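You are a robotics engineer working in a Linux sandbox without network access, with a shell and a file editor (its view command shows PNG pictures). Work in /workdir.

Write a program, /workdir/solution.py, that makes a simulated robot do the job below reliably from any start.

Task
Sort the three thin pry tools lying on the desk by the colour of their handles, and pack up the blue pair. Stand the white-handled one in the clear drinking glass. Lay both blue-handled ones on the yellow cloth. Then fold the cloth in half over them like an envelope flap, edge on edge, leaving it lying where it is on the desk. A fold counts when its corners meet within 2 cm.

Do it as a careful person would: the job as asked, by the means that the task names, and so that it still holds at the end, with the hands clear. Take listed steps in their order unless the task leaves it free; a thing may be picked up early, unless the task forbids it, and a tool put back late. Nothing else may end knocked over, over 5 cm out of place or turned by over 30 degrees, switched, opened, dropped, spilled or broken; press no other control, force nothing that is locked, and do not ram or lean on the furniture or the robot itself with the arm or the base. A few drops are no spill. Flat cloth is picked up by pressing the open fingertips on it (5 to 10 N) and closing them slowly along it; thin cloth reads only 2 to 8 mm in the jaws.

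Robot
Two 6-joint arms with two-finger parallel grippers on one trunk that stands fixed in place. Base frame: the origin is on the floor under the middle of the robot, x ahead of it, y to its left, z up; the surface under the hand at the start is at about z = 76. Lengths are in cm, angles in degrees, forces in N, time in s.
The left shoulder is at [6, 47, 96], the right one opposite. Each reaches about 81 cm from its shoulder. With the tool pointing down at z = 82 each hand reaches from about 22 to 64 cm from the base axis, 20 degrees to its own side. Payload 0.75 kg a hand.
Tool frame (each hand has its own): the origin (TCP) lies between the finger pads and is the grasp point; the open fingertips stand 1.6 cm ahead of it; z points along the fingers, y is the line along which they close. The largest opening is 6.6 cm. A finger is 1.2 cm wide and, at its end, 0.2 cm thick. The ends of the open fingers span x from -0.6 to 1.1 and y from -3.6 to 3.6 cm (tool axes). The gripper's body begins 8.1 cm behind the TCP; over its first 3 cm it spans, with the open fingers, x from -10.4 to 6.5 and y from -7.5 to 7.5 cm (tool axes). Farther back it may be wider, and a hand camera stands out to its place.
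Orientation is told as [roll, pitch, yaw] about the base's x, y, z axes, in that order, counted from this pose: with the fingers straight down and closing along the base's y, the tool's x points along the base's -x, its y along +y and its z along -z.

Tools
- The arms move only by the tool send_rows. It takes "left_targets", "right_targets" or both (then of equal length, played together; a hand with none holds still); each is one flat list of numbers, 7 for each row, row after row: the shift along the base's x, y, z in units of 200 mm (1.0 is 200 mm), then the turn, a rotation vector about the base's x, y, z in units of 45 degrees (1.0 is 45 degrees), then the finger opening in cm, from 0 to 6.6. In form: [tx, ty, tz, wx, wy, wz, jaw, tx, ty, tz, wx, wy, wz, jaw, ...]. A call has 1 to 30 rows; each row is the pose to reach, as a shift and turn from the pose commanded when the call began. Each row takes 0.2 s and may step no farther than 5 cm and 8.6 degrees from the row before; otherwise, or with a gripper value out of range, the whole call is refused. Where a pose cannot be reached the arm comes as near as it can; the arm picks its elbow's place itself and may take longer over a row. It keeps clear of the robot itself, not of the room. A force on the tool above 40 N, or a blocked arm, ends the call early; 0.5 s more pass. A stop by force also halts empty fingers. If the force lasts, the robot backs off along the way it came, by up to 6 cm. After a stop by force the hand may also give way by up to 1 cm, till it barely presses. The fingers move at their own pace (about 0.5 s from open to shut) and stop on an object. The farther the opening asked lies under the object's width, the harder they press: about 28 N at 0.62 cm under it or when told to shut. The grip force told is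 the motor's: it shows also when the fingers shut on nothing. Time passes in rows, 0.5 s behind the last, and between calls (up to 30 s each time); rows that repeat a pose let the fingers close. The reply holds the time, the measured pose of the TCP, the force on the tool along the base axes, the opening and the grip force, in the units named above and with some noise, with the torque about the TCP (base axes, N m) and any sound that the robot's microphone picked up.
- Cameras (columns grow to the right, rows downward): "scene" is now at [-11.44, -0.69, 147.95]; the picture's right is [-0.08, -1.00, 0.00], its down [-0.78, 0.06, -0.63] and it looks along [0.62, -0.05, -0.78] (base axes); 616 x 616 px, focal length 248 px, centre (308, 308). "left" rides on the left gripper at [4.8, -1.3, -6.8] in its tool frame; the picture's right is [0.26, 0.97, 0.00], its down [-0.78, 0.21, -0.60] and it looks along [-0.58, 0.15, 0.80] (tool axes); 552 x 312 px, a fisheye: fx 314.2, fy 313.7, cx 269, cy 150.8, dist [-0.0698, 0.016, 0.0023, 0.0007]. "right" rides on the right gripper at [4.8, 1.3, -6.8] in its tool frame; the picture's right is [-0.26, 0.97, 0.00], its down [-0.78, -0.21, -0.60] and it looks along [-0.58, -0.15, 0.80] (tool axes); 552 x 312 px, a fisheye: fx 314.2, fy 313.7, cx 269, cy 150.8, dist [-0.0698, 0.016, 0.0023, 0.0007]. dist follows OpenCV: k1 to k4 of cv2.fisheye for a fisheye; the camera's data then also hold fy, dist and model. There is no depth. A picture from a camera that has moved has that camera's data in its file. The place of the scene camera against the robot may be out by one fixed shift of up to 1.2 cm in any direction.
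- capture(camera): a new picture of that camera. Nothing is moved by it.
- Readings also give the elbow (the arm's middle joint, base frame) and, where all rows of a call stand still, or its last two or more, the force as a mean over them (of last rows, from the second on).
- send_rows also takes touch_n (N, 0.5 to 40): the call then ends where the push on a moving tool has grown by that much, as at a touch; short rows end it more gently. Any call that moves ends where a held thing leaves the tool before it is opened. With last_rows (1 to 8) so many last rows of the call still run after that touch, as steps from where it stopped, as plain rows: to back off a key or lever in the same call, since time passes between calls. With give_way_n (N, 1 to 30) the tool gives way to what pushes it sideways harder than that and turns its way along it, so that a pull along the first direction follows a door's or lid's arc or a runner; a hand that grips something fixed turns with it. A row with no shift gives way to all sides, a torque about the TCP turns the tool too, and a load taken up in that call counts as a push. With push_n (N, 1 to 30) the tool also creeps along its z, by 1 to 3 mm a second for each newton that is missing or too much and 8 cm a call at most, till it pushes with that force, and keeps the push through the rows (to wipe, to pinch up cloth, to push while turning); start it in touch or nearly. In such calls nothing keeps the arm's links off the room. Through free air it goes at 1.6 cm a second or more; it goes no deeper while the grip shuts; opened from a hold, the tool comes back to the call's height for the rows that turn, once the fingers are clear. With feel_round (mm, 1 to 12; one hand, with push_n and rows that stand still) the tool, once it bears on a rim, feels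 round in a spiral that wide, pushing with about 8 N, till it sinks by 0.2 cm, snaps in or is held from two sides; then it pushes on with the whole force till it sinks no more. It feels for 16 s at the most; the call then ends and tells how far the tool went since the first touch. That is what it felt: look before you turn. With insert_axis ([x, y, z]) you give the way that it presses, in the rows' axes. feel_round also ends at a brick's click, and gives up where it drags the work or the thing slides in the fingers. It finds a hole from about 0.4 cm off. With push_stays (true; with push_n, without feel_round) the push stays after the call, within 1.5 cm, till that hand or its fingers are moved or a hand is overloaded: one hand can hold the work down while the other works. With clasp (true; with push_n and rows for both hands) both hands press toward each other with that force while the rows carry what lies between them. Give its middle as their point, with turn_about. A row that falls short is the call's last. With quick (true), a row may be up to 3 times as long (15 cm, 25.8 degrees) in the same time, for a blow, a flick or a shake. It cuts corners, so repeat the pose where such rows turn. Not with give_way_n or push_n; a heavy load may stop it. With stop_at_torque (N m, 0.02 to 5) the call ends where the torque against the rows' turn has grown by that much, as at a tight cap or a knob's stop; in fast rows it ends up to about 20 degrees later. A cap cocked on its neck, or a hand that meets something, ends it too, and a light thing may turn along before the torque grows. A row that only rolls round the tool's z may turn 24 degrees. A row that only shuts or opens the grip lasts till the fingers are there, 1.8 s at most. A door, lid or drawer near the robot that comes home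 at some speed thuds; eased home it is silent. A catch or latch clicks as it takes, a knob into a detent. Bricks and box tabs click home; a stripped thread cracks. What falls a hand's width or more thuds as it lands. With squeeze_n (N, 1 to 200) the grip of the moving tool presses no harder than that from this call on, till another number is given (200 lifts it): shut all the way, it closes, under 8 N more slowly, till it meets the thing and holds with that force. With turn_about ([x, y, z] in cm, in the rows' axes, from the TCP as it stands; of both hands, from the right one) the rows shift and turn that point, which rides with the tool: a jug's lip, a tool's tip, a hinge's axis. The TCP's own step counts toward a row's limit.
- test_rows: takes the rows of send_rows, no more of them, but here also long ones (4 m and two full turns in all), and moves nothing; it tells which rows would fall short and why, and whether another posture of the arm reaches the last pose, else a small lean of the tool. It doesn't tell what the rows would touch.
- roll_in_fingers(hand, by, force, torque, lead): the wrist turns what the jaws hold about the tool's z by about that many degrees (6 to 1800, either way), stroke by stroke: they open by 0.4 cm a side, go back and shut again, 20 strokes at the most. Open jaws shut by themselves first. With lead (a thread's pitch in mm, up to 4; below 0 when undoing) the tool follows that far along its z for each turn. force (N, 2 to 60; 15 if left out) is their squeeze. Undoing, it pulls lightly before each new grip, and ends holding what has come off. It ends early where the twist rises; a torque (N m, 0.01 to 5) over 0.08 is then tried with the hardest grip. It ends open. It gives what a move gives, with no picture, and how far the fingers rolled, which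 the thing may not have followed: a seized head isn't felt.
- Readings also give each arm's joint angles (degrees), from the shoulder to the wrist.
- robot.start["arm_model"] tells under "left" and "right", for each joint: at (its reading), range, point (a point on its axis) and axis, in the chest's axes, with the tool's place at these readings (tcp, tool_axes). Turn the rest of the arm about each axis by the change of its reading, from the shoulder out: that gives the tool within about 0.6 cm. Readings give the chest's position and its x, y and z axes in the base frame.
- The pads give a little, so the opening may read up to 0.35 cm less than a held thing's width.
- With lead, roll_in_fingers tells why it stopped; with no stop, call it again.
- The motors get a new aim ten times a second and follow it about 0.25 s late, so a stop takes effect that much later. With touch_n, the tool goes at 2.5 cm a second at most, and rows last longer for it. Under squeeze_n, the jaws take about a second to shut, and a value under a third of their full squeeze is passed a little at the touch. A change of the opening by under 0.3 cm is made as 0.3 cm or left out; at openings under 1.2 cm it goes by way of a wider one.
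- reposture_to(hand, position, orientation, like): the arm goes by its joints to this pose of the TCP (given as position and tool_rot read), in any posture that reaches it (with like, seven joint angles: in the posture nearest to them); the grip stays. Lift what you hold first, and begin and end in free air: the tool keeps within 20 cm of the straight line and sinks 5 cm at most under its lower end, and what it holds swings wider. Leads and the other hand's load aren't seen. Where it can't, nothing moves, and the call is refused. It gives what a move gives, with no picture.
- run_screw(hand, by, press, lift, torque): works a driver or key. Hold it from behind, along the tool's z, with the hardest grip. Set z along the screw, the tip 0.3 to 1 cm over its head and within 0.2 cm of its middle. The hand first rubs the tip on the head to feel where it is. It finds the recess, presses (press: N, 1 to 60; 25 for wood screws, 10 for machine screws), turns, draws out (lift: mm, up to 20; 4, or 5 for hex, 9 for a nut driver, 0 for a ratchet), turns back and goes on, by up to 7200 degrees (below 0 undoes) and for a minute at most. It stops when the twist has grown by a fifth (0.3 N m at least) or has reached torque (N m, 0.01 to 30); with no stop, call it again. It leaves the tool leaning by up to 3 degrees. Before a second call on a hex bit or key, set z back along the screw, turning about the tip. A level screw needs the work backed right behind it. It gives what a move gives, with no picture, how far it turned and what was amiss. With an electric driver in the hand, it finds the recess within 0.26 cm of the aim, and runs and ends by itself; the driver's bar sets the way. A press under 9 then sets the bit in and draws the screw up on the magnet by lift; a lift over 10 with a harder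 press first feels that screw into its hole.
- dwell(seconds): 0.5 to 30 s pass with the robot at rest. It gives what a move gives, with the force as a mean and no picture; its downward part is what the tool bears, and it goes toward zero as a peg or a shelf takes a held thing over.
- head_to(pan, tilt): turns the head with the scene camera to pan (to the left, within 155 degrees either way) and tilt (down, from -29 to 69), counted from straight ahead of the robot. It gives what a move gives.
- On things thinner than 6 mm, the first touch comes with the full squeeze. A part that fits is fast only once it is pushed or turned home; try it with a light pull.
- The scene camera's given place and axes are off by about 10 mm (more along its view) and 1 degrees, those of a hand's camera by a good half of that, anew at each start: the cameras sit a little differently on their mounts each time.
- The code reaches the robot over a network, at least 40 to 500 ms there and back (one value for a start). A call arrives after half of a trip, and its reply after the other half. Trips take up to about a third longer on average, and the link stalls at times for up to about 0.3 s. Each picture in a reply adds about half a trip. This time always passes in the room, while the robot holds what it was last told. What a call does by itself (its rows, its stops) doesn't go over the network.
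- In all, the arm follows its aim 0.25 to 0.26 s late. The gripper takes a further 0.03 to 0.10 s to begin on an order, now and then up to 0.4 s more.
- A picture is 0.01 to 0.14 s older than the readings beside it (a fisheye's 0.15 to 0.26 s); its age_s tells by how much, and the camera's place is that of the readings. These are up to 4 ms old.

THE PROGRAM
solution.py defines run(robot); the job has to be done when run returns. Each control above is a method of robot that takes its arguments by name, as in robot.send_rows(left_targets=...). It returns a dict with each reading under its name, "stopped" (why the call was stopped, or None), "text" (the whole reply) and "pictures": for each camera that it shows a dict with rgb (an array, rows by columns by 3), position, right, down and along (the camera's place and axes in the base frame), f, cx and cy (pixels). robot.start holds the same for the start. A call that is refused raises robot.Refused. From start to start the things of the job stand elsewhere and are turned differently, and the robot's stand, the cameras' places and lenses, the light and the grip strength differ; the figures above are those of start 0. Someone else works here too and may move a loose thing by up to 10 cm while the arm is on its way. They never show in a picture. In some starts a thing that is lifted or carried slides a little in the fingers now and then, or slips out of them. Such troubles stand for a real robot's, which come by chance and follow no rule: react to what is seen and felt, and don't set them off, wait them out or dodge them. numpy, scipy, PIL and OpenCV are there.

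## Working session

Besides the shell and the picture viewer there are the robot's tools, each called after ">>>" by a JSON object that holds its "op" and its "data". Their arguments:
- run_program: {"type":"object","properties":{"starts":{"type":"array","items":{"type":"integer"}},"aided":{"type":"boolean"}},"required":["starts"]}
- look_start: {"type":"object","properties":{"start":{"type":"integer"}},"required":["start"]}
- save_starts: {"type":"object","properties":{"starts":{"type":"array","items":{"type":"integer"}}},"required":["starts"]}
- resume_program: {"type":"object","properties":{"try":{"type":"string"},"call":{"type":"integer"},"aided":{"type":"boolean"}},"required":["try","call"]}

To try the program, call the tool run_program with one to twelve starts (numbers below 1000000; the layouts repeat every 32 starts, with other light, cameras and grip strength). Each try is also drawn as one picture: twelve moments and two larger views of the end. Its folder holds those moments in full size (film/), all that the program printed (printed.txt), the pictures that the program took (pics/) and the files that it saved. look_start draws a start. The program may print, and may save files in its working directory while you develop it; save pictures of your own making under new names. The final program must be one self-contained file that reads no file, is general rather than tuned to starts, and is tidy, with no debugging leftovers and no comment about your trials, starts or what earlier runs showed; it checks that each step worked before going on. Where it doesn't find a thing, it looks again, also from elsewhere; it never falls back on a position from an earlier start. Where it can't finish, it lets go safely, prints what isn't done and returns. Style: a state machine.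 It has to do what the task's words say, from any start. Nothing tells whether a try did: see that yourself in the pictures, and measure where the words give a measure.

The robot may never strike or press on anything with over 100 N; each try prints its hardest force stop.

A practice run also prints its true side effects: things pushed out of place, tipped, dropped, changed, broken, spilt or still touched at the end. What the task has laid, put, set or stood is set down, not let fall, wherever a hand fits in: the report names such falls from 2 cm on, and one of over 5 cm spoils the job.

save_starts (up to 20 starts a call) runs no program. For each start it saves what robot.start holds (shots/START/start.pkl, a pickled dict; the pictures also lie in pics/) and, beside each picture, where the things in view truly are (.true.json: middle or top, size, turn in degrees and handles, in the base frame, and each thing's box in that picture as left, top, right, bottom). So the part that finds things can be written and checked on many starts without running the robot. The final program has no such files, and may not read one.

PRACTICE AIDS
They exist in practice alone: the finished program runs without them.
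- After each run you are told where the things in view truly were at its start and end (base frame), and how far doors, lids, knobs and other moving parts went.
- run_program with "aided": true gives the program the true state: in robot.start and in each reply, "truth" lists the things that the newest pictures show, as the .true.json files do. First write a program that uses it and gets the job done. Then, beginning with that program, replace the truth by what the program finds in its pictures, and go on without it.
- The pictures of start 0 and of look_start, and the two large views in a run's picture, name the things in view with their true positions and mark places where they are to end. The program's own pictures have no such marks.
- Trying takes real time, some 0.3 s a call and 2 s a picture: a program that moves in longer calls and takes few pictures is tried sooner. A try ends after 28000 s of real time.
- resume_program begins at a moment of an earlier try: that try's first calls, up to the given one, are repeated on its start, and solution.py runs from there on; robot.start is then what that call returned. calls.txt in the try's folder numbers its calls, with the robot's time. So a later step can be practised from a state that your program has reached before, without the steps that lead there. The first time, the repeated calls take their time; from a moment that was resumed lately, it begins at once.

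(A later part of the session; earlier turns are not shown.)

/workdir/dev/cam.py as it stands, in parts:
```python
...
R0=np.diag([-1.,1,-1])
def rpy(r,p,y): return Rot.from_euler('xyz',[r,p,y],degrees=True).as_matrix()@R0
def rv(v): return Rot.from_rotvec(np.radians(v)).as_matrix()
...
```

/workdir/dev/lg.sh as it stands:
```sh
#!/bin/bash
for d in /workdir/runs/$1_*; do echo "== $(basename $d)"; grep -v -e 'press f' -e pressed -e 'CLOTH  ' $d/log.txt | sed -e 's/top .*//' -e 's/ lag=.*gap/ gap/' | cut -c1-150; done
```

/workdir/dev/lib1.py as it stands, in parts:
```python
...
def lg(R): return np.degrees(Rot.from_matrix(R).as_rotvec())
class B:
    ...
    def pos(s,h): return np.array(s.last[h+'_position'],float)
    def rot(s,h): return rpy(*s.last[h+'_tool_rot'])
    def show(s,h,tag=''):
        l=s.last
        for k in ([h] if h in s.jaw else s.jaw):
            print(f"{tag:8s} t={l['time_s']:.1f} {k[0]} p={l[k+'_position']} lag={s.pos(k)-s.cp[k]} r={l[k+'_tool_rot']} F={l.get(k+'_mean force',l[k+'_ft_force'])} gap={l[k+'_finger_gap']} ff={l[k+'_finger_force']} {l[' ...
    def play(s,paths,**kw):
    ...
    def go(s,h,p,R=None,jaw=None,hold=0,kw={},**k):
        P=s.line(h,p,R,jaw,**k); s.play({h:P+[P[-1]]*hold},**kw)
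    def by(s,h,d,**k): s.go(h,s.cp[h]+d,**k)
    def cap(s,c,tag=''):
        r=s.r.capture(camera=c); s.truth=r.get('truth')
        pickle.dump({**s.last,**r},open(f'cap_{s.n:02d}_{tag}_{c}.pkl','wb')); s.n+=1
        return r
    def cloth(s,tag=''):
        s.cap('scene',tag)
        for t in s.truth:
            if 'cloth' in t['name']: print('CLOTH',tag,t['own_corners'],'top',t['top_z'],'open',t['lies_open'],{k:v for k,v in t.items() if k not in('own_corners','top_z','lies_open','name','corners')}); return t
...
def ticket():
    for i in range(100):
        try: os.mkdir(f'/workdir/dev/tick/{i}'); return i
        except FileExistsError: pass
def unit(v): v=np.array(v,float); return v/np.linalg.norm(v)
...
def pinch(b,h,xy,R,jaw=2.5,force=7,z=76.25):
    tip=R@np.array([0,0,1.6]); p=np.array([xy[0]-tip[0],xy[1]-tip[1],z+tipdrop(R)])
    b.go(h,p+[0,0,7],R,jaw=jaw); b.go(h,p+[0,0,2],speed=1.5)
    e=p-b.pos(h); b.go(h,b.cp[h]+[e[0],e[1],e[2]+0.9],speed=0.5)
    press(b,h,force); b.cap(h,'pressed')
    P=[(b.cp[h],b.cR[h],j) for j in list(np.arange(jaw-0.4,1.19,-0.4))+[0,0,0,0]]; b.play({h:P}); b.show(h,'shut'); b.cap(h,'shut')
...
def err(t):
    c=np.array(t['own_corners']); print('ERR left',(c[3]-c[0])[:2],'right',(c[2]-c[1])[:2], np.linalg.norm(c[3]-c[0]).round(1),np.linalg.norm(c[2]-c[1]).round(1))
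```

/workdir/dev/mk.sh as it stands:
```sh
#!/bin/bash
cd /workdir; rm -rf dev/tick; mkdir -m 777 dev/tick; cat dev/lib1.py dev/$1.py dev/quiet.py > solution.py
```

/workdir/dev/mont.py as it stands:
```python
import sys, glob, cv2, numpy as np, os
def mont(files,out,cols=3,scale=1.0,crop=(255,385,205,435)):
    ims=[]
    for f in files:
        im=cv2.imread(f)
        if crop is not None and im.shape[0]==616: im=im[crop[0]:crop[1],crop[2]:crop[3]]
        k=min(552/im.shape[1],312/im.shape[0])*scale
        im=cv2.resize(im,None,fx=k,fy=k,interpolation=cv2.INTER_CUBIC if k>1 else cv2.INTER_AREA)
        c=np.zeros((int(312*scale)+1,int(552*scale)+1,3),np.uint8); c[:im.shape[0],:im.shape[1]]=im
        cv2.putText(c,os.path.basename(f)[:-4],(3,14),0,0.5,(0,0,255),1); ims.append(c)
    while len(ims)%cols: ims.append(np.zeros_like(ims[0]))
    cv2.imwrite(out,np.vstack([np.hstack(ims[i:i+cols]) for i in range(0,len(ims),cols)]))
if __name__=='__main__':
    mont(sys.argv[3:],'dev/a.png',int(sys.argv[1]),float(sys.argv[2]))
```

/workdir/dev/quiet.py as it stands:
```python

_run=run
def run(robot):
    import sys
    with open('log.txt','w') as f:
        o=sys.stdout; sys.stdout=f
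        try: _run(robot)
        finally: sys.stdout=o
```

>>> {"op": "run_program", "data": {"starts": [0,32,64,96], "aided": true}}

```text
start 0: the program ran to its end; ended at 71 s after 43 calls; force stops 0; side effects: none; picture: runs/014_start0/film.png
truly, at the start (base frame, cm): pry tool middle [30.3, 24.0, 76.4], turned -90.0 degrees; beaker top [47.5, 18.4, 77.2], turned -120.0 degrees; pry tool middle [30.3, 19.0, 76.4], turned -90.0 degrees; microfibre cloth middle [40.3, -7.3, 76.3], its own corners [[23.8, 9.7, 76.3], [23.5, -22.7, 76.4], [55.8, -23.5, 76.5], [56.0, 8.7, 76.7]], 100% lying open; pry tool middle [30.3, 14.0, 76.4], turned -90.0 degrees; right desk area top [40.2, -7.2, 76.0], turned -90.0 degrees; rinsing glass middle [47.5, 18.4, 80.6], turned -120.0 degrees; task lamp switch middle [54.6, -26.2, 78.8], slid to 0.0 (shut 0.0, open 0.7); joystick middle [66.9, 14.8, 89.3], turned to -0.0 degrees (shut 0.0, open -12.0); coin button middle [67.9, 27.0, 87.5], slid to -0.0 (shut 0.0, open 0.3); start button middle [64.6, 7.4, 81.1], slid to -0.0 (shut 0.0, open 0.3); select button middle [67.5, 2.4, 81.1], slid to -0.0 (shut 0.0, open 0.3); b button middle [72.7, 3.9, 85.8], slid to -0.0 (shut 0.0, open 0.3); arcade control panel middle [72.1, 8.9, 85.3], turned to -0.0 degrees (shut 0.0, open 75.0); screen link lead middle [78.6, 31.4, 98.8]; a button middle [74.9, 0.8, 86.0], slid to -0.0 (shut 0.0, open 0.3)
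truly, at the end (base frame, cm): pry tool middle [30.3, 24.0, 76.4], turned -90.0 degrees; beaker top [47.5, 18.4, 77.2], turned -120.0 degrees; pry tool middle [30.3, 19.0, 76.4], turned -90.0 degrees; microfibre cloth middle [32.0, -6.0, 76.8], its own corners [[24.5, 11.0, 76.3], [22.4, -21.2, 76.4], [33.4, -20.3, 77.6], [26.1, 9.7, 80.0]], 50% lying open; pry tool middle [30.3, 14.0, 76.4], turned -90.0 degrees; right desk area top [40.2, -7.2, 76.0], turned -90.0 degrees; task lamp switch middle [54.6, -26.2, 78.8], slid to 0.0 (shut 0.0, open 0.7); rinsing glass middle [47.5, 18.4, 80.6], turned -120.0 degrees
truly, parts that move: task lamp switch slides from 0 (shut) to 7 (open) mm: 0 at the start, 0 to 0 on the way, 0 at the end; joystick turns from 0 (shut) to -12 (open) degrees: -0 at the start, -0 to -0 on the way, -0 at the end; coin button slides from 0 (shut) to 3 (open) mm: -0 at the start, -0 to -0 on the way, -0 at the end; start button slides from 0 (shut) to 3 (open) mm: -0 at the start, -0 to -0 on the way, -0 at the end; select button slides from 0 (shut) to 3 (open) mm: -0 at the start, -0 to -0 on the way, -0 at the end; b button slides from 0 (shut) to 3 (open) mm: -0 at the start, -0 to -0 on the way, -0 at the end; arcade control panel turns from 0 (shut) to 75 (open) degrees: -0 at the start, -0 to -0 on the way, -0 at the end; a button slides from 0 (shut) to 3 (open) mm: -0 at the start, -0 to -0 on the way, -0 at the end

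start 32: the program crashed; ended at 88 s after 48 calls; force stops 0; side effects: cloth is still touched; picture: runs/014_start32/film.png
truly, at the start (base frame, cm): pry tool middle [30.3, 24.0, 76.4], turned -90.0 degrees; beaker top [47.5, 18.4, 77.2], turned -120.0 degrees; pry tool middle [30.3, 19.0, 76.4], turned -90.0 degrees; microfibre cloth middle [40.3, -7.3, 76.3], its own corners [[23.8, 9.7, 76.3], [23.5, -22.7, 76.4], [55.8, -23.5, 76.5], [56.0, 8.8, 76.7]], 100% lying open; pry tool middle [30.3, 14.0, 76.4], turned -90.0 degrees; right desk area top [40.2, -7.2, 76.0], turned -90.0 degrees; coin button middle [67.9, 27.0, 87.5], slid to -0.0 (shut 0.0, open 0.3); rinsing glass middle [47.5, 18.4, 80.6], turned -120.0 degrees; nippers handle middle [60.3, 46.7, 76.7], turned to -0.0 degrees (shut 0.0, open 14.0); blue nippers middle [63.2, 45.8, 76.7], turned -129.0 degrees; circuit board middle [65.9, 39.8, 76.9], turned -38.0 degrees; joystick middle [66.9, 14.8, 89.3], turned to -0.0 degrees (shut 0.0, open -12.0); screen link lead middle [78.6, 31.4, 98.8]; video plug middle [69.1, 42.5, 76.8], turned -38.0 degrees; board power plug middle [70.2, 41.0, 76.7], turned -38.0 degrees; barrel plug middle [71.9, 36.7, 76.7], turned -139.0 degrees
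truly, at the end (base frame, cm): pry tool middle [30.3, 24.0, 76.4], turned -90.0 degrees; beaker top [47.5, 18.4, 77.2], turned -120.0 degrees; pry tool middle [30.3, 19.0, 76.4], turned -90.0 degrees; microfibre cloth middle [34.8, -9.1, 76.7], its own corners [[24.7, 9.5, 76.3], [24.1, -22.9, 76.4], [27.7, -25.7, 78.3], [50.1, -4.1, 76.3]], 61% lying open; pry tool middle [30.3, 14.0, 76.4], turned -90.0 degrees; right desk area top [40.2, -7.2, 76.0], turned -90.0 degrees; select button middle [67.5, 2.5, 81.1], slid to -0.0 (shut 0.0, open 0.3); rinsing glass middle [47.5, 18.4, 80.6], turned -120.0 degrees; b button middle [72.7, 3.9, 85.8], slid to -0.0 (shut 0.0, open 0.3); usb extension cable middle [73.3, -17.7, 76.9], turned 149.0 degrees; arcade control panel middle [72.1, 8.9, 85.3], turned to -0.0 degrees (shut 0.0, open 75.0); a button middle [74.9, 0.8, 86.0], slid to -0.0 (shut 0.0, open 0.3); joystick middle [66.9, 14.8, 89.3], turned to -0.0 degrees (shut 0.0, open -12.0); r button middle [76.2, -2.8, 85.6], slid to -0.0 (shut 0.0, open 0.3); y button middle [75.7, 5.8, 87.4], slid to -0.0 (shut 0.0, open 0.3); x button middle [77.9, 2.7, 87.5], slid to -0.0 (shut 0.0, open 0.3)
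truly, parts that move: coin button slides from 0 (shut) to 3 (open) mm: -0 at the start, -0 to -0 on the way, -0 at the end; nippers handle turns from 0 (shut) to 14 (open) degrees: -0 at the start, -0 to -0 on the way, -0 at the end; joystick turns from 0 (shut) to -12 (open) degrees: -0 at the start, -0 to -0 on the way, -0 at the end; select button slides from 0 (shut) to 3 (open) mm: -0 at the start, -0 to -0 on the way, -0 at the end; r button slides from 0 (shut) to 3 (open) mm: -0 at the start, -0 to -0 on the way, -0 at the end; a button slides from 0 (shut) to 3 (open) mm: -0 at the start, -0 to -0 on the way, -0 at the end; start button slides from 0 (shut) to 3 (open) mm: -0 at the start, -0 to -0 on the way, -0 at the end; b button slides from 0 (shut) to 3 (open) mm: -0 at the start, -0 to -0 on the way, -0 at the end
Traceback (most recent call last):
  File "solution.py", line 126, in run
    try: _run(robot)
         ~~~~^^^^^^^
  File "solution.py", line 117, in run
    carry(b,h,c[0]+[q['s2'],-q['s2'] if phi==45 else -A],pose(y1,0,25),q['H2'],77.3,-2,peak=0.6)
    ~~~~~^^^^^^^^^^^^^^^^^^^^^^^^^^^^^^^^^^^^^^^^^^^^^^^^^^^^^^^^^^^^^^^^^^^^^^^^^^^^^^^^^^^^^^^
  File "solution.py", line 101, in carry
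    b.play({h:P[i*n//2:(i+1)*n//2]}); b.cap('scene')
    ~~~~~~^^^^^^^^^^^^^^^^^^^^^^^^^^
  File "solution.py", line 28, in play
    s.last=dict(s.r.send_rows(**a,**kw))
                ~~~~~~~~~~~~~^^^^^^^^^^
Refused: row 1 steps farther than a row can; nothing moved

start 64: the program crashed; ended at 67 s after 43 calls; force stops 0; side effects: cloth is still touched; picture: runs/014_start64/film.png
truly, at the start (base frame, cm): pry tool middle [30.3, 24.0, 76.4], turned -90.0 degrees; beaker top [47.5, 18.4, 77.2], turned -120.0 degrees; pry tool middle [30.3, 19.0, 76.4], turned -90.0 degrees; microfibre cloth middle [40.3, -7.3, 76.3], its own corners [[23.8, 9.7, 76.3], [23.5, -22.7, 76.4], [55.8, -23.5, 76.5], [56.0, 8.7, 76.7]], 100% lying open; pry tool middle [30.3, 14.0, 76.4], turned -90.0 degrees; right desk area top [40.2, -7.2, 76.0], turned -90.0 degrees; rinsing glass middle [47.5, 18.4, 80.6], turned -120.0 degrees; coin button middle [67.9, 27.0, 87.5], slid to -0.0 (shut 0.0, open 0.3); joystick middle [66.9, 14.8, 89.3], turned to -0.0 degrees (shut 0.0, open -12.0); start button middle [64.6, 7.4, 81.1], slid to -0.0 (shut 0.0, open 0.3); select button middle [67.5, 2.4, 81.1], slid to -0.0 (shut 0.0, open 0.3); nippers handle middle [60.3, 46.7, 76.7], turned to -0.0 degrees (shut 0.0, open 14.0); blue nippers middle [63.2, 45.8, 76.7], turned -129.0 degrees; circuit board middle [65.9, 39.8, 76.9], turned -38.0 degrees; b button middle [72.7, 3.9, 85.8], slid to -0.0 (shut 0.0, open 0.3); screen link lead middle [78.6, 31.4, 98.8]
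truly, at the end (base frame, cm): pry tool middle [30.3, 24.0, 76.4], turned -90.0 degrees; pry tool middle [30.3, 19.0, 76.4], turned -90.0 degrees; microfibre cloth middle [35.4, -10.2, 76.7], its own corners [[26.6, 9.6, 76.3], [21.2, -22.4, 76.4], [28.4, -25.6, 76.8], [51.3, -5.9, 76.3]], 68% lying open; pry tool middle [30.3, 14.0, 76.4], turned -90.0 degrees; right desk area top [40.2, -7.2, 76.0], turned -90.0 degrees; rinsing glass middle [47.5, 18.4, 80.6], turned -120.0 degrees; usb extension cable middle [73.3, -17.7, 76.9], turned 149.0 degrees; b button middle [72.7, 3.9, 85.8], slid to -0.0 (shut 0.0, open 0.3); r button middle [76.2, -2.8, 85.6], slid to -0.0 (shut 0.0, open 0.3); arcade control panel middle [72.1, 8.9, 85.3], turned to -0.0 degrees (shut 0.0, open 75.0); joystick middle [66.9, 14.8, 89.3], turned to -0.0 degrees (shut 0.0, open -12.0); y button middle [75.7, 5.8, 87.4], slid to -0.0 (shut 0.0, open 0.3); arcade cabinet middle [75.9, 10.3, 95.9], turned -60.0 degrees; coin button middle [67.9, 27.0, 87.5], slid to -0.0 (shut 0.0, open 0.3); gold-tipped video plug middle [84.1, -24.6, 76.5], turned 173.0 degrees; coiled video cable middle [89.7, -18.8, 78.1], turned -114.0 degrees
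truly, parts that move: coin button slides from 0 (shut) to 3 (open) mm: -0 at the start, -0 to -0 on the way, -0 at the end; joystick turns from 0 (shut) to -12 (open) degrees: -0 at the start, -0 to -0 on the way, -0 at the end; start button slides from 0 (shut) to 3 (open) mm: -0 at the start, -0 to -0 on the way, -0 at the end; select button slides from 0 (shut) to 3 (open) mm: -0 at the start, -0 to -0 on the way, -0 at the end; nippers handle turns from 0 (shut) to 14 (open) degrees: -0 at the start, -0 to -0 on the way, -0 at the end; b button slides from 0 (shut) to 3 (open) mm: -0 at the start, -0 to -0 on the way, -0 at the end; arcade control panel turns from 0 (shut) to 75 (open) degrees: -0 at the start, -0 to -0 on the way, -0 at the end; a button slides from 0 (shut) to 3 (open) mm: -0 at the start, -0 to -0 on the way, -0 at the end
Traceback (most recent call last):
  File "solution.py", line 126, in run
    try: _run(robot)
         ~~~~^^^^^^^
  File "solution.py", line 117, in run
    carry(b,h,c[0]+[q['s2'],-q['s2'] if phi==45 else -A],pose(y1,0,25),q['H2'],77.3,-2,peak=0.6)
    ~~~~~^^^^^^^^^^^^^^^^^^^^^^^^^^^^^^^^^^^^^^^^^^^^^^^^^^^^^^^^^^^^^^^^^^^^^^^^^^^^^^^^^^^^^^^
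  File "solution.py", line 101, in carry
    b.play({h:P[i*n//2:(i+1)*n//2]}); b.cap('scene')
    ~~~~~~^^^^^^^^^^^^^^^^^^^^^^^^^^
  File "solution.py", line 28, in play
    s.last=dict(s.r.send_rows(**a,**kw))
                ~~~~~~~~~~~~~^^^^^^^^^^
Refused: row 1 steps farther than a row can; nothing moved

start 96: the program ran to its end; ended at 74 s after 43 calls; force stops 0; side effects: none; picture: runs/014_start96/film.png
truly, at the start (base frame, cm): pry tool middle [30.3, 24.0, 76.4], turned -90.0 degrees; pry tool middle [30.3, 19.0, 76.4], turned -90.0 degrees; microfibre cloth middle [40.3, -7.3, 76.3], its own corners [[23.8, 9.7, 76.3], [23.5, -22.7, 76.4], [55.8, -23.5, 76.5], [56.0, 8.7, 76.7]], 100% lying open; pry tool middle [30.3, 14.0, 76.4], turned -90.0 degrees; right desk area top [40.2, -7.2, 76.0], turned -90.0 degrees; rinsing glass middle [47.5, 18.4, 80.6], turned -120.0 degrees; joystick middle [66.9, 14.8, 89.3], turned to -0.0 degrees (shut 0.0, open -12.0); coin button middle [67.9, 27.0, 87.5], slid to -0.0 (shut 0.0, open 0.3); task lamp switch middle [54.6, -26.2, 78.8], slid to 0.0 (shut 0.0, open 0.7); start button middle [64.6, 7.4, 81.1], slid to -0.0 (shut 0.0, open 0.3); select button middle [67.5, 2.4, 81.1], slid to -0.0 (shut 0.0, open 0.3); arcade control panel middle [72.1, 8.9, 85.3], turned to -0.0 degrees (shut 0.0, open 75.0); circuit board middle [65.9, 39.8, 76.9], turned -38.0 degrees; nippers handle middle [60.3, 46.7, 76.7], turned to -0.0 degrees (shut 0.0, open 14.0); blue nippers middle [63.2, 45.8, 76.7], turned -129.0 degrees; b button middle [72.7, 3.9, 85.8], slid to -0.0 (shut 0.0, open 0.3)
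truly, at the end (base frame, cm): pry tool middle [30.3, 24.0, 76.4], turned -90.0 degrees; pry tool middle [30.3, 19.0, 76.4], turned -90.0 degrees; microfibre cloth middle [31.5, -5.6, 76.8], its own corners [[24.0, 11.2, 76.3], [22.2, -20.9, 76.4], [31.8, -20.3, 77.6], [30.1, 10.4, 79.4]], 49% lying open; pry tool middle [30.3, 14.0, 76.4], turned -90.0 degrees; right desk area top [40.2, -7.2, 76.0], turned -90.0 degrees; task lamp switch middle [54.6, -26.2, 78.8], slid to 0.0 (shut 0.0, open 0.7); rinsing glass middle [47.5, 18.4, 80.6], turned -120.0 degrees
truly, parts that move: joystick turns from 0 (shut) to -12 (open) degrees: -0 at the start, -0 to -0 on the way, -0 at the end; coin button slides from 0 (shut) to 3 (open) mm: -0 at the start, -0 to -0 on the way, -0 at the end; task lamp switch slides from 0 (shut) to 7 (open) mm: 0 at the start, 0 to 0 on the way, 0 at the end; start button slides from 0 (shut) to 3 (open) mm: -0 at the start, -0 to -0 on the way, -0 at the end; select button slides from 0 (shut) to 3 (open) mm: -0 at the start, -0 to -0 on the way, -0 at the end; arcade control panel turns from 0 (shut) to 75 (open) degrees: -0 at the start, -0 to -0 on the way, -0 at the end; nippers handle turns from 0 (shut) to 14 (open) degrees: -0 at the start, -0 to -0 on the way, -0 at the end; b button slides from 0 (shut) to 3 (open) mm: -0 at the start, -0 to -0 on the way, -0 at the end
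```

```bash
cd /workdir; dev/lg.sh 014; python3 dev/mont.py 4 0.75 $(for s in 0 32 64 96; do ls runs/014_start$s/pics/*scene.png | tail -n 5 | sed -n '1p;2p;4p;5p'; done)
```

```text
== 014_start0
1 {'a': 3.0, 'b': 0.4, 'phi': 0, 'jaw': 4.5, 's1': 6, 's2': 4.5, 'H': 12, 'H2': 12}
shut     t=17.8 r p=[55.47, -20.74, 78.12] gap=0.44 ff=28.7 
there    t=28.2 r p=[28.88, -19.61, 78.94] gap=0.41 ff=28.1 
CLOTH there [[25.5, 9.4, 76.3], [23.0, -22.9, 76.5], [29.9, -20.2, 77.3], [51.2, -6.1, 76.5]] 
CLOTH first [[25.4, 9.2, 76.3], [22.7, -23.1, 76.4], [29.9, -21.5, 78.8], [51.0, -6.4, 76.5]] 
ERR left [ 25.6 -15.6] right [7.2 1.6] 30.0 7.8
shut     t=54.2 r p=[48.39, -7.87, 77.8] gap=0.52 ff=6.8 
there    t=63.8 r p=[29.36, 6.41, 79.0] gap=0.52 ff=6.8 
CLOTH there [[24.5, 11.0, 76.3], [22.4, -21.2, 76.4], [33.4, -20.3, 77.6], [31.0, 6.9, 77.2]] 
CLOTH second [[24.5, 11.0, 76.3], [22.4, -21.2, 76.4], [33.4, -20.3, 77.6], [26.1, 9.7, 80.0]] 
ERR left [ 1.6 -1.3] right [11.   0.9] 4.2 11.1
== 014_start32
3 {'a': 1.5, 'b': 1.3, 'phi': 90, 'jaw': 3.5, 's1': 2.5, 's2': 2.5, 'H': 13, 'H2': 10}
shut     t=29.7 r p=[53.86, -19.67, 77.92] gap=0.53 ff=7.1 
there    t=41.9 r p=[29.05, -21.26, 83.82] gap=0.48 ff=5.3 
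CLOTH there [[24.2, 9.5, 76.3], [24.1, -22.9, 76.4], [30.4, -24.5, 83.5], [50.1, -4.7, 76.5]] 
CLOTH first [[24.2, 9.5, 76.3], [24.1, -22.9, 76.4], [26.0, -25.1, 78.5], [50.1, -4.7, 76.5]] 
ERR left [ 25.9 -14.2] right [ 1.9 -2.2] 29.5 3.6
shut     t=87.2 r p=[47.99, -4.51, 77.84] gap=0.37 ff=33.2 
== 014_start64
2 {'a': 1.3, 'b': 1.3, 'phi': 45, 'jaw': 3.5, 's1': 2.2, 's2': 2.2, 'H': 13, 'H2': 10}
shut     t=22.0 r p=[54.37, -22.01, 77.97] gap=0.61 ff=5.4 
there    t=32.7 r p=[25.14, -20.46, 80.04] gap=0.25 ff=26.4 
CLOTH there [[26.1, 9.6, 76.3], [21.2, -22.4, 76.4], [26.5, -19.6, 78.1], [51.9, -6.6, 77.1]] 
CLOTH first [[26.1, 9.6, 76.3], [21.2, -22.4, 76.4], [27.1, -25.3, 77.7], [52.5, -6.2, 76.5]] 
ERR left [ 26.4 -15.8] right [ 5.9 -2.9] 30.8 6.7
shut     t=66.8 r p=[50.24, -6.36, 77.75] gap=0.43 ff=25.9 
== 014_start96
0 {'a': 3.0, 'b': 0.4, 'phi': 0, 'jaw': 4.5, 's1': 4.5, 's2': 4.5, 'H': 12, 'H2': 9}
shut     t=18.5 r p=[55.55, -20.78, 78.12] gap=0.44 ff=21.1 
there    t=30.4 r p=[27.31, -19.58, 78.95] gap=0.43 ff=21.5 
CLOTH there [[25.6, 9.3, 76.3], [22.3, -22.8, 76.5], [28.1, -20.4, 77.3], [50.4, -7.2, 76.5]] 
CLOTH first [[25.7, 9.5, 76.3], [22.0, -22.4, 76.5], [22.9, -22.4, 79.5], [50.3, -7.3, 76.5]] 
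ERR left [ 24.6 -16.8] right [0.9 0. ] 29.8 3.1
shut     t=55.0 r p=[47.55, -8.39, 77.78] gap=0.44 ff=21.1 
there    t=65.2 r p=[29.66, 6.65, 78.92] gap=0.43 ff=21.2 
CLOTH there [[24.1, 11.4, 76.3], [22.2, -20.9, 76.4], [31.8, -20.2, 77.6], [31.2, 7.5, 77.3]] 
CLOTH second [[24.0, 11.2, 76.3], [22.2, -20.9, 76.4], [31.8, -20.3, 77.6], [30.1, 10.4, 79.4]] 
ERR left [ 6.1 -0.8] right [9.6 0.6] 6.9 9.7
```

View /workdir/dev/a.png

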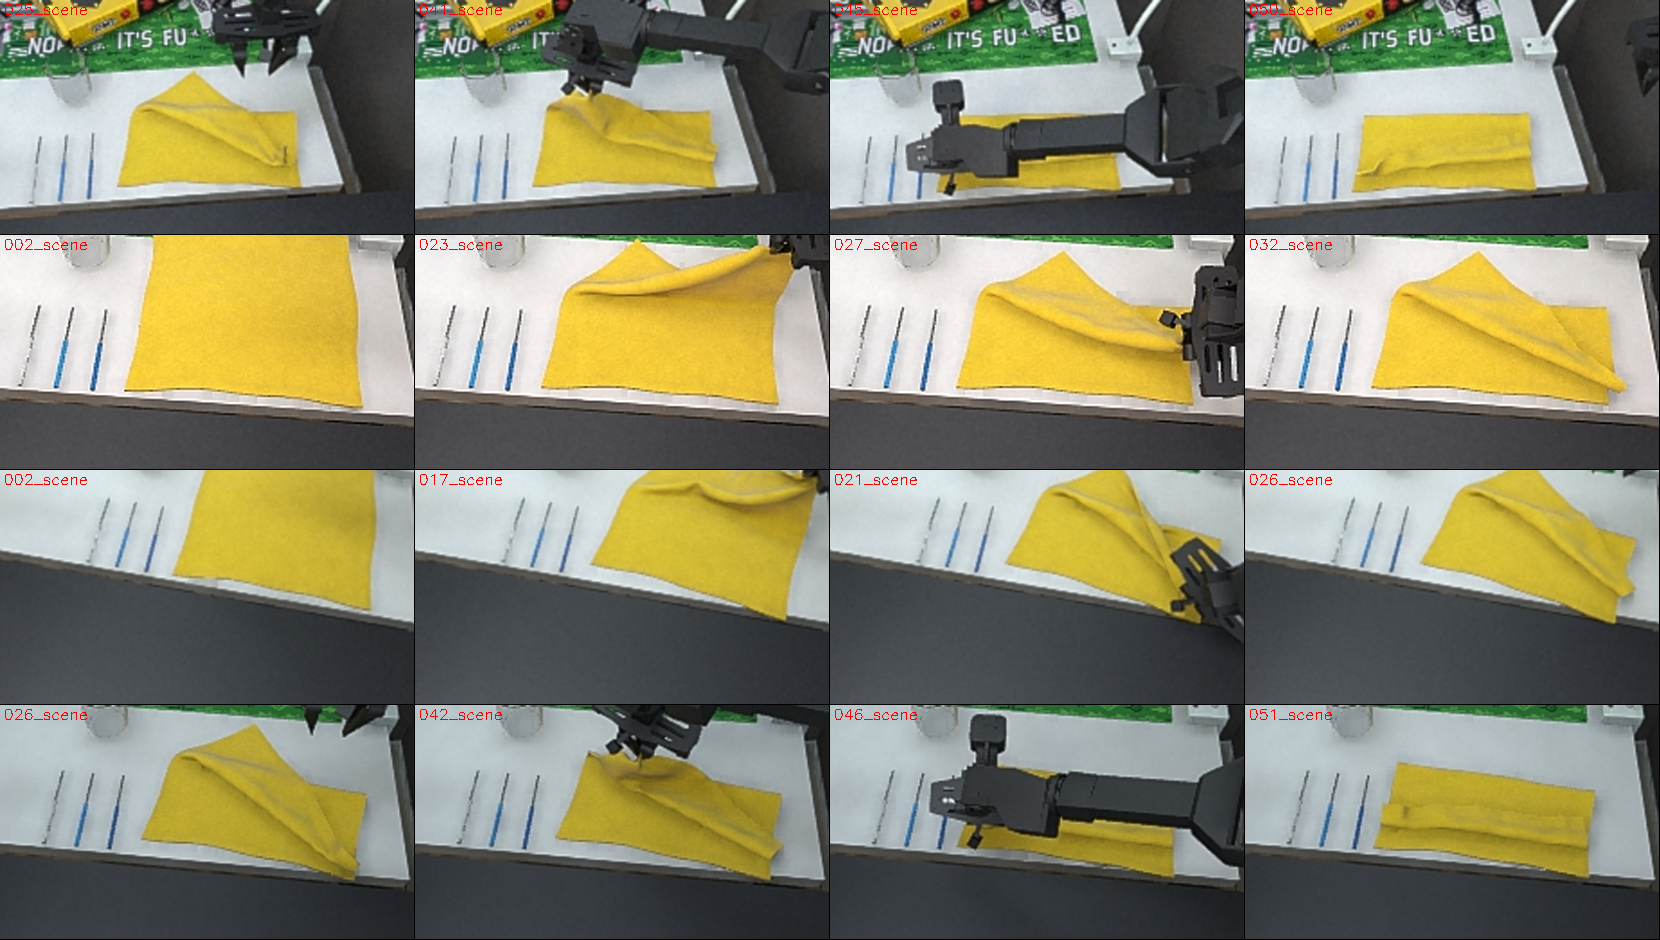

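```bash
cd /workdir
cat > dev/e10.py <<'EOF'
PAR=[dict(s1=3.5,s2=3.0,t1=40,z1=79,t0=-20,t2=55,z2=80,H=11,H2=10,early=0.5),
     dict(s1=3.5,s2=3.0,t1=25,z1=77.3,t0=-20,t2=40,z2=78.5,H=11,H2=12,early=0.4),
     dict(s1=3.0,s2=2.0,t1=55,z1=80,t0=-20,t2=70,z2=81,H=10,H2=10,early=0.6),
     dict(s1=4.0,s2=4.0,t1=25,z1=77.3,t0=0,t2=25,z2=77.3,H=11,H2=10,early=1)]
def pose(yaw,az=0,t=0): return rv([0,0,az])@rv([0,-t,0])@rv([0,0,yaw-az])@R0
def carry(b,h,xy,R,height,zend,bow=0,speed=1.0,peak=0.5,early=1):
    ends=[np.r_[xy,zend]]; T=np.array([0,0,1.6])
    p1=np.r_[xy,zend]; p0=b.pos(h)+b.rot(h)@T; Ra=b.cR[h]; w=lg(R@Ra.T); P=[]
    n=max(int((np.linalg.norm(p1-p0)+height)/speed),int(np.linalg.norm(w)/early/6))
    side=unit([-(p1-p0)[1],(p1-p0)[0],0])*-1
    for k in range(1,n+1):
        s=k/n; v=1-abs((s-peak)/(peak if s<peak else 1-peak))**1.6; Rk=rv(w*min(1,s/early))@Ra
        P.append((p0+(p1-p0)*s+[0,0,height*v]+side*bow*v-Rk@T,Rk,0))
    for i in range(2):
        b.play({h:P[i*n//2:(i+1)*n//2]}); b.cap('scene')
        if b.last['stopped']: return
    b.show(h,'end')
    e=p1-R@T-b.pos(h); b.go(h,b.cp[h]+np.clip(e,-2,2),speed=0.5); b.show(h,'there'); b.cloth('there')
def run(robot):
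    k=ticket(); q=PAR[k]; print(k,q)
    b=B(robot); h='right'; A,Bb=3.0,0.4
    b.go('left',[25,40,105],rpy(0,0,0))
    c=np.array(b.cloth()['own_corners'])[:,:2]
    pinch(b,h,c[2]+[-Bb,A],pose(0,0,5),4.5)
    carry(b,h,c[1]+[q['s1'],A],pose(0,0,q['t1']),q['H'],q['z1'])
    b.go(h,None,jaw=4,n=4,hold=1); b.by(h,[-2,0,8],speed=1.5)
    b.go(h,[35,-15,95],rpy(0,0,0)); t=b.cloth('first'); err(t); c=np.array(t['own_corners'])[:,:2]
    e1=unit(c[2]-c[3]); e2=np.array([e1[1],-e1[0]]); az=np.degrees(np.arctan2(-e2[1],-e2[0]))
    pinch(b,h,c[3]+A*e1+Bb*e2,pose(az,az,q['t0']),4.5)
    carry(b,h,c[0]+[q['s2'],-A],pose(0,0,q['t2']),q['H2'],q['z2'],-2,peak=0.6,early=q['early'])
    b.go(h,None,jaw=4,n=4,hold=1); b.by(h,[-2,0,8],speed=1.5)
    b.go(h,[30,-25,95],rpy(0,0,0)); t=b.cloth('second'); err(t); c=np.array(t['own_corners'])[:,:2]
    b.go(h,[c[0,0]+4.5,c[0,1]-1,86],pose(0,45,10),jaw=0); b.go(h,[c[0,0]+4.5,c[0,1]-1,79],speed=1); b.show(h,'plough0')
    b.go(h,[c[1,0]+4.5,c[1,1]-2,79.7],pose(0,0,0),speed=1.2); b.show(h,'plough1'); b.by(h,[0,0,8])
    b.go(h,[25,-35,100],rpy(0,0,0)); t=b.cloth('plough'); err(t)
EOF
dev/mk.sh e10
```

```text
(no output)
```

>>> {"op": "run_program", "data": {"starts": [0,32,64,96], "aided": true}}

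```text
start 0: the program ran to its end; ended at 84 s after 50 calls; force stops 0; side effects: none; picture: runs/015_start0/film.png
truly, at the start (base frame, cm): pry tool middle [30.3, 24.0, 76.4], turned -90.0 degrees; beaker top [47.5, 18.4, 77.2], turned -120.0 degrees; pry tool middle [30.3, 19.0, 76.4], turned -90.0 degrees; microfibre cloth middle [40.3, -7.3, 76.3], its own corners [[23.8, 9.7, 76.3], [23.5, -22.7, 76.4], [55.8, -23.5, 76.5], [56.0, 8.7, 76.7]], 100% lying open; pry tool middle [30.3, 14.0, 76.4], turned -90.0 degrees; right desk area top [40.2, -7.2, 76.0], turned -90.0 degrees; rinsing glass middle [47.5, 18.4, 80.6], turned -120.0 degrees; task lamp switch middle [54.6, -26.2, 78.8], slid to 0.0 (shut 0.0, open 0.7); joystick middle [66.9, 14.8, 89.3], turned to -0.0 degrees (shut 0.0, open -12.0); coin button middle [67.9, 27.0, 87.5], slid to -0.0 (shut 0.0, open 0.3); start button middle [64.6, 7.4, 81.1], slid to -0.0 (shut 0.0, open 0.3); select button middle [67.5, 2.4, 81.1], slid to -0.0 (shut 0.0, open 0.3); b button middle [72.7, 3.9, 85.8], slid to -0.0 (shut 0.0, open 0.3); arcade control panel middle [72.1, 8.9, 85.3], turned to -0.0 degrees (shut 0.0, open 75.0); screen link lead middle [78.6, 31.4, 98.8]; a button middle [74.9, 0.8, 86.0], slid to -0.0 (shut 0.0, open 0.3)
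truly, at the end (base frame, cm): pry tool middle [30.3, 24.0, 76.4], turned -90.0 degrees; beaker top [47.5, 18.4, 77.2], turned -120.0 degrees; pry tool middle [30.3, 19.0, 76.4], turned -90.0 degrees; microfibre cloth middle [31.7, -7.5, 76.9], its own corners [[25.4, 9.3, 76.3], [22.7, -22.9, 76.4], [32.8, -20.4, 77.5], [24.2, 7.7, 77.0]], 48% lying open; pry tool middle [30.3, 14.0, 76.4], turned -90.0 degrees; right desk area top [40.2, -7.2, 76.0], turned -90.0 degrees; task lamp switch middle [54.6, -26.2, 78.8], slid to 0.0 (shut 0.0, open 0.7); rinsing glass middle [47.5, 18.4, 80.6], turned -120.0 degrees
truly, parts that move: task lamp switch slides from 0 (shut) to 7 (open) mm: 0 at the start, 0 to 0 on the way, 0 at the end; joystick turns from 0 (shut) to -12 (open) degrees: -0 at the start, -0 to -0 on the way, -0 at the end; coin button slides from 0 (shut) to 3 (open) mm: -0 at the start, -0 to -0 on the way, -0 at the end; start button slides from 0 (shut) to 3 (open) mm: -0 at the start, -0 to -0 on the way, -0 at the end; select button slides from 0 (shut) to 3 (open) mm: -0 at the start, -0 to -0 on the way, -0 at the end; b button slides from 0 (shut) to 3 (open) mm: -0 at the start, -0 to -0 on the way, -0 at the end; arcade control panel turns from 0 (shut) to 75 (open) degrees: -0 at the start, -0 to -0 on the way, -0 at the end; a button slides from 0 (shut) to 3 (open) mm: -0 at the start, -0 to -0 on the way, -0 at the end

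start 32: the program ran to its end; ended at 98 s after 49 calls; force stops 0; side effects: none; picture: runs/015_start32/film.png
truly, at the start (base frame, cm): pry tool middle [30.3, 24.0, 76.4], turned -90.0 degrees; beaker top [47.5, 18.4, 77.2], turned -120.0 degrees; pry tool middle [30.3, 19.0, 76.4], turned -90.0 degrees; microfibre cloth middle [40.3, -7.3, 76.3], its own corners [[23.8, 9.7, 76.3], [23.5, -22.7, 76.4], [55.8, -23.5, 76.5], [56.0, 8.8, 76.7]], 100% lying open; pry tool middle [30.3, 14.0, 76.4], turned -90.0 degrees; right desk area top [40.2, -7.2, 76.0], turned -90.0 degrees; coin button middle [67.9, 27.0, 87.5], slid to -0.0 (shut 0.0, open 0.3); rinsing glass middle [47.5, 18.4, 80.6], turned -120.0 degrees; nippers handle middle [60.3, 46.7, 76.7], turned to -0.0 degrees (shut 0.0, open 14.0); blue nippers middle [63.2, 45.8, 76.7], turned -129.0 degrees; circuit board middle [65.9, 39.8, 76.9], turned -38.0 degrees; joystick middle [66.9, 14.8, 89.3], turned to -0.0 degrees (shut 0.0, open -12.0); screen link lead middle [78.6, 31.4, 98.8]; video plug middle [69.1, 42.5, 76.8], turned -38.0 degrees; board power plug middle [70.2, 41.0, 76.7], turned -38.0 degrees; barrel plug middle [71.9, 36.7, 76.7], turned -139.0 degrees
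truly, at the end (base frame, cm): pry tool middle [30.3, 24.0, 76.4], turned -90.0 degrees; beaker top [47.5, 18.4, 77.2], turned -120.0 degrees; pry tool middle [30.3, 19.0, 76.4], turned -90.0 degrees; microfibre cloth middle [29.6, -17.6, 76.0], its own corners [[21.7, -11.1, 65.7], [34.0, -34.1, 74.8], [39.9, -27.0, 77.6], [17.7, -12.5, 68.3]], 42% lying open; pry tool middle [34.4, 16.9, 76.3], turned -89.0 degrees; right desk area top [40.2, -7.2, 76.0], turned -90.0 degrees; rinsing glass middle [47.5, 18.4, 80.6], turned -120.0 degrees
truly, parts that move: coin button slides from 0 (shut) to 3 (open) mm: -0 at the start, -0 to -0 on the way, -0 at the end; nippers handle turns from 0 (shut) to 14 (open) degrees: -0 at the start, -0 to -0 on the way, -0 at the end; joystick turns from 0 (shut) to -12 (open) degrees: -0 at the start, -0 to -0 on the way, -0 at the end; select button slides from 0 (shut) to 3 (open) mm: -0 at the start, -0 to -0 on the way, -0 at the end; r button slides from 0 (shut) to 3 (open) mm: -0 at the start, -0 to -0 on the way, -0 at the end; a button slides from 0 (shut) to 3 (open) mm: -0 at the start, -0 to -0 on the way, -0 at the end; start button slides from 0 (shut) to 3 (open) mm: -0 at the start, -0 to -0 on the way, -0 at the end; b button slides from 0 (shut) to 3 (open) mm: -0 at the start, -0 to -0 on the way, -0 at the end

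start 64: the program ran to its end; ended at 85 s after 50 calls; force stops 0; side effects: none; picture: runs/015_start64/film.png
truly, at the start (base frame, cm): pry tool middle [30.3, 24.0, 76.4], turned -90.0 degrees; beaker top [47.5, 18.4, 77.2], turned -120.0 degrees; pry tool middle [30.3, 19.0, 76.4], turned -90.0 degrees; microfibre cloth middle [40.3, -7.3, 76.3], its own corners [[23.8, 9.7, 76.3], [23.5, -22.7, 76.4], [55.8, -23.5, 76.5], [56.0, 8.7, 76.7]], 100% lying open; pry tool middle [30.3, 14.0, 76.4], turned -90.0 degrees; right desk area top [40.2, -7.2, 76.0], turned -90.0 degrees; rinsing glass middle [47.5, 18.4, 80.6], turned -120.0 degrees; coin button middle [67.9, 27.0, 87.5], slid to -0.0 (shut 0.0, open 0.3); joystick middle [66.9, 14.8, 89.3], turned to -0.0 degrees (shut 0.0, open -12.0); start button middle [64.6, 7.4, 81.1], slid to -0.0 (shut 0.0, open 0.3); select button middle [67.5, 2.4, 81.1], slid to -0.0 (shut 0.0, open 0.3); nippers handle middle [60.3, 46.7, 76.7], turned to -0.0 degrees (shut 0.0, open 14.0); blue nippers middle [63.2, 45.8, 76.7], turned -129.0 degrees; circuit board middle [65.9, 39.8, 76.9], turned -38.0 degrees; b button middle [72.7, 3.9, 85.8], slid to -0.0 (shut 0.0, open 0.3); screen link lead middle [78.6, 31.4, 98.8]
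truly, at the end (base frame, cm): pry tool middle [30.3, 24.0, 76.4], turned -90.0 degrees; beaker top [47.5, 18.4, 77.2], turned -120.0 degrees; pry tool middle [30.3, 19.0, 76.4], turned -90.0 degrees; microfibre cloth middle [31.0, -7.6, 76.7], its own corners [[25.3, 9.7, 76.3], [22.2, -22.5, 76.4], [20.4, -20.8, 75.7], [23.0, 6.2, 76.6]], 53% lying open; pry tool middle [30.3, 14.0, 76.4], turned -90.0 degrees; right desk area top [40.2, -7.2, 76.0], turned -90.0 degrees; rinsing glass middle [47.5, 18.4, 80.6], turned -120.0 degrees
truly, parts that move: coin button slides from 0 (shut) to 3 (open) mm: -0 at the start, -0 to -0 on the way, -0 at the end; joystick turns from 0 (shut) to -12 (open) degrees: -0 at the start, -0 to -0 on the way, -0 at the end; start button slides from 0 (shut) to 3 (open) mm: -0 at the start, -0 to -0 on the way, -0 at the end; select button slides from 0 (shut) to 3 (open) mm: -0 at the start, -0 to -0 on the way, -0 at the end; nippers handle turns from 0 (shut) to 14 (open) degrees: -0 at the start, -0 to -0 on the way, -0 at the end; b button slides from 0 (shut) to 3 (open) mm: -0 at the start, -0 to -0 on the way, -0 at the end; arcade control panel turns from 0 (shut) to 75 (open) degrees: -0 at the start, -0 to -0 on the way, -0 at the end; a button slides from 0 (shut) to 3 (open) mm: -0 at the start, -0 to -0 on the way, -0 at the end

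start 96: the program crashed; ended at 56 s after 33 calls; force stops 0; side effects: cloth is still touched; picture: runs/015_start96/film.png
truly, at the start (base frame, cm): pry tool middle [30.3, 24.0, 76.4], turned -90.0 degrees; pry tool middle [30.3, 19.0, 76.4], turned -90.0 degrees; microfibre cloth middle [40.3, -7.3, 76.3], its own corners [[23.8, 9.7, 76.3], [23.5, -22.7, 76.4], [55.8, -23.5, 76.5], [56.0, 8.7, 76.7]], 100% lying open; pry tool middle [30.3, 14.0, 76.4], turned -90.0 degrees; right desk area top [40.2, -7.2, 76.0], turned -90.0 degrees; rinsing glass middle [47.5, 18.4, 80.6], turned -120.0 degrees; joystick middle [66.9, 14.8, 89.3], turned to -0.0 degrees (shut 0.0, open -12.0); coin button middle [67.9, 27.0, 87.5], slid to -0.0 (shut 0.0, open 0.3); task lamp switch middle [54.6, -26.2, 78.8], slid to 0.0 (shut 0.0, open 0.7); start button middle [64.6, 7.4, 81.1], slid to -0.0 (shut 0.0, open 0.3); select button middle [67.5, 2.4, 81.1], slid to -0.0 (shut 0.0, open 0.3); arcade control panel middle [72.1, 8.9, 85.3], turned to -0.0 degrees (shut 0.0, open 75.0); circuit board middle [65.9, 39.8, 76.9], turned -38.0 degrees; nippers handle middle [60.3, 46.7, 76.7], turned to -0.0 degrees (shut 0.0, open 14.0); blue nippers middle [63.2, 45.8, 76.7], turned -129.0 degrees; b button middle [72.7, 3.9, 85.8], slid to -0.0 (shut 0.0, open 0.3)
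truly, at the end (base frame, cm): pry tool middle [30.3, 24.0, 76.4], turned -90.0 degrees; pry tool middle [30.3, 19.0, 76.4], turned -90.0 degrees; microfibre cloth middle [34.4, -9.4, 76.8], its own corners [[25.4, 9.3, 76.3], [23.3, -23.0, 76.4], [26.7, -25.2, 77.1], [48.1, -7.1, 76.1]], 59% lying open; pry tool middle [30.3, 14.0, 76.4], turned -90.0 degrees; right desk area top [40.2, -7.2, 76.0], turned -90.0 degrees; task lamp switch middle [54.6, -26.2, 78.8], slid to 0.0 (shut 0.0, open 0.7); usb extension cable middle [73.3, -17.7, 76.9], turned 149.0 degrees; rinsing glass middle [47.5, 18.4, 80.6], turned -120.0 degrees; b button middle [72.7, 3.9, 85.8], slid to -0.0 (shut 0.0, open 0.3); a button middle [74.9, 0.8, 86.0], slid to -0.0 (shut 0.0, open 0.3); r button middle [76.2, -2.8, 85.6], slid to -0.0 (shut 0.0, open 0.3); arcade control panel middle [72.1, 8.9, 85.3], turned to -0.0 degrees (shut 0.0, open 75.0); joystick middle [66.9, 14.8, 89.3], turned to -0.0 degrees (shut 0.0, open -12.0); y button middle [75.7, 5.8, 87.4], slid to -0.0 (shut 0.0, open 0.3); x button middle [77.9, 2.7, 87.5], slid to -0.0 (shut 0.0, open 0.3); l button middle [79.1, -0.9, 87.2], slid to -0.0 (shut 0.0, open 0.3)
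truly, parts that move: joystick turns from 0 (shut) to -12 (open) degrees: -0 at the start, -0 to -0 on the way, -0 at the end; coin button slides from 0 (shut) to 3 (open) mm: -0 at the start, -0 to -0 on the way, -0 at the end; task lamp switch slides from 0 (shut) to 7 (open) mm: 0 at the start, 0 to 0 on the way, 0 at the end; start button slides from 0 (shut) to 3 (open) mm: -0 at the start, -0 to -0 on the way, -0 at the end; select button slides from 0 (shut) to 3 (open) mm: -0 at the start, -0 to -0 on the way, -0 at the end; arcade control panel turns from 0 (shut) to 75 (open) degrees: -0 at the start, -0 to -0 on the way, -0 at the end; nippers handle turns from 0 (shut) to 14 (open) degrees: -0 at the start, -0 to -0 on the way, -0 at the end; b button slides from 0 (shut) to 3 (open) mm: -0 at the start, -0 to -0 on the way, -0 at the end
Traceback (most recent call last):
  File "solution.py", line 128, in run
    try: _run(robot)
         ~~~~^^^^^^^
  File "solution.py", line 116, in run
    carry(b,h,c[0]+[q['s2'],-A],pose(0,0,q['t2']),q['H2'],q['z2'],-2,peak=0.6,early=q['early'])
    ~~~~~^^^^^^^^^^^^^^^^^^^^^^^^^^^^^^^^^^^^^^^^^^^^^^^^^^^^^^^^^^^^^^^^^^^^^^^^^^^^^^^^^^^^^^
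  File "solution.py", line 101, in carry
    b.play({h:P[i*n//2:(i+1)*n//2]}); b.cap('scene')
    ~~~~~~^^^^^^^^^^^^^^^^^^^^^^^^^^
  File "solution.py", line 28, in play
    s.last=dict(s.r.send_rows(**a,**kw))
                ~~~~~~~~~~~~~^^^^^^^^^^
Refused: row 1 steps farther than a row can; nothing moved
```

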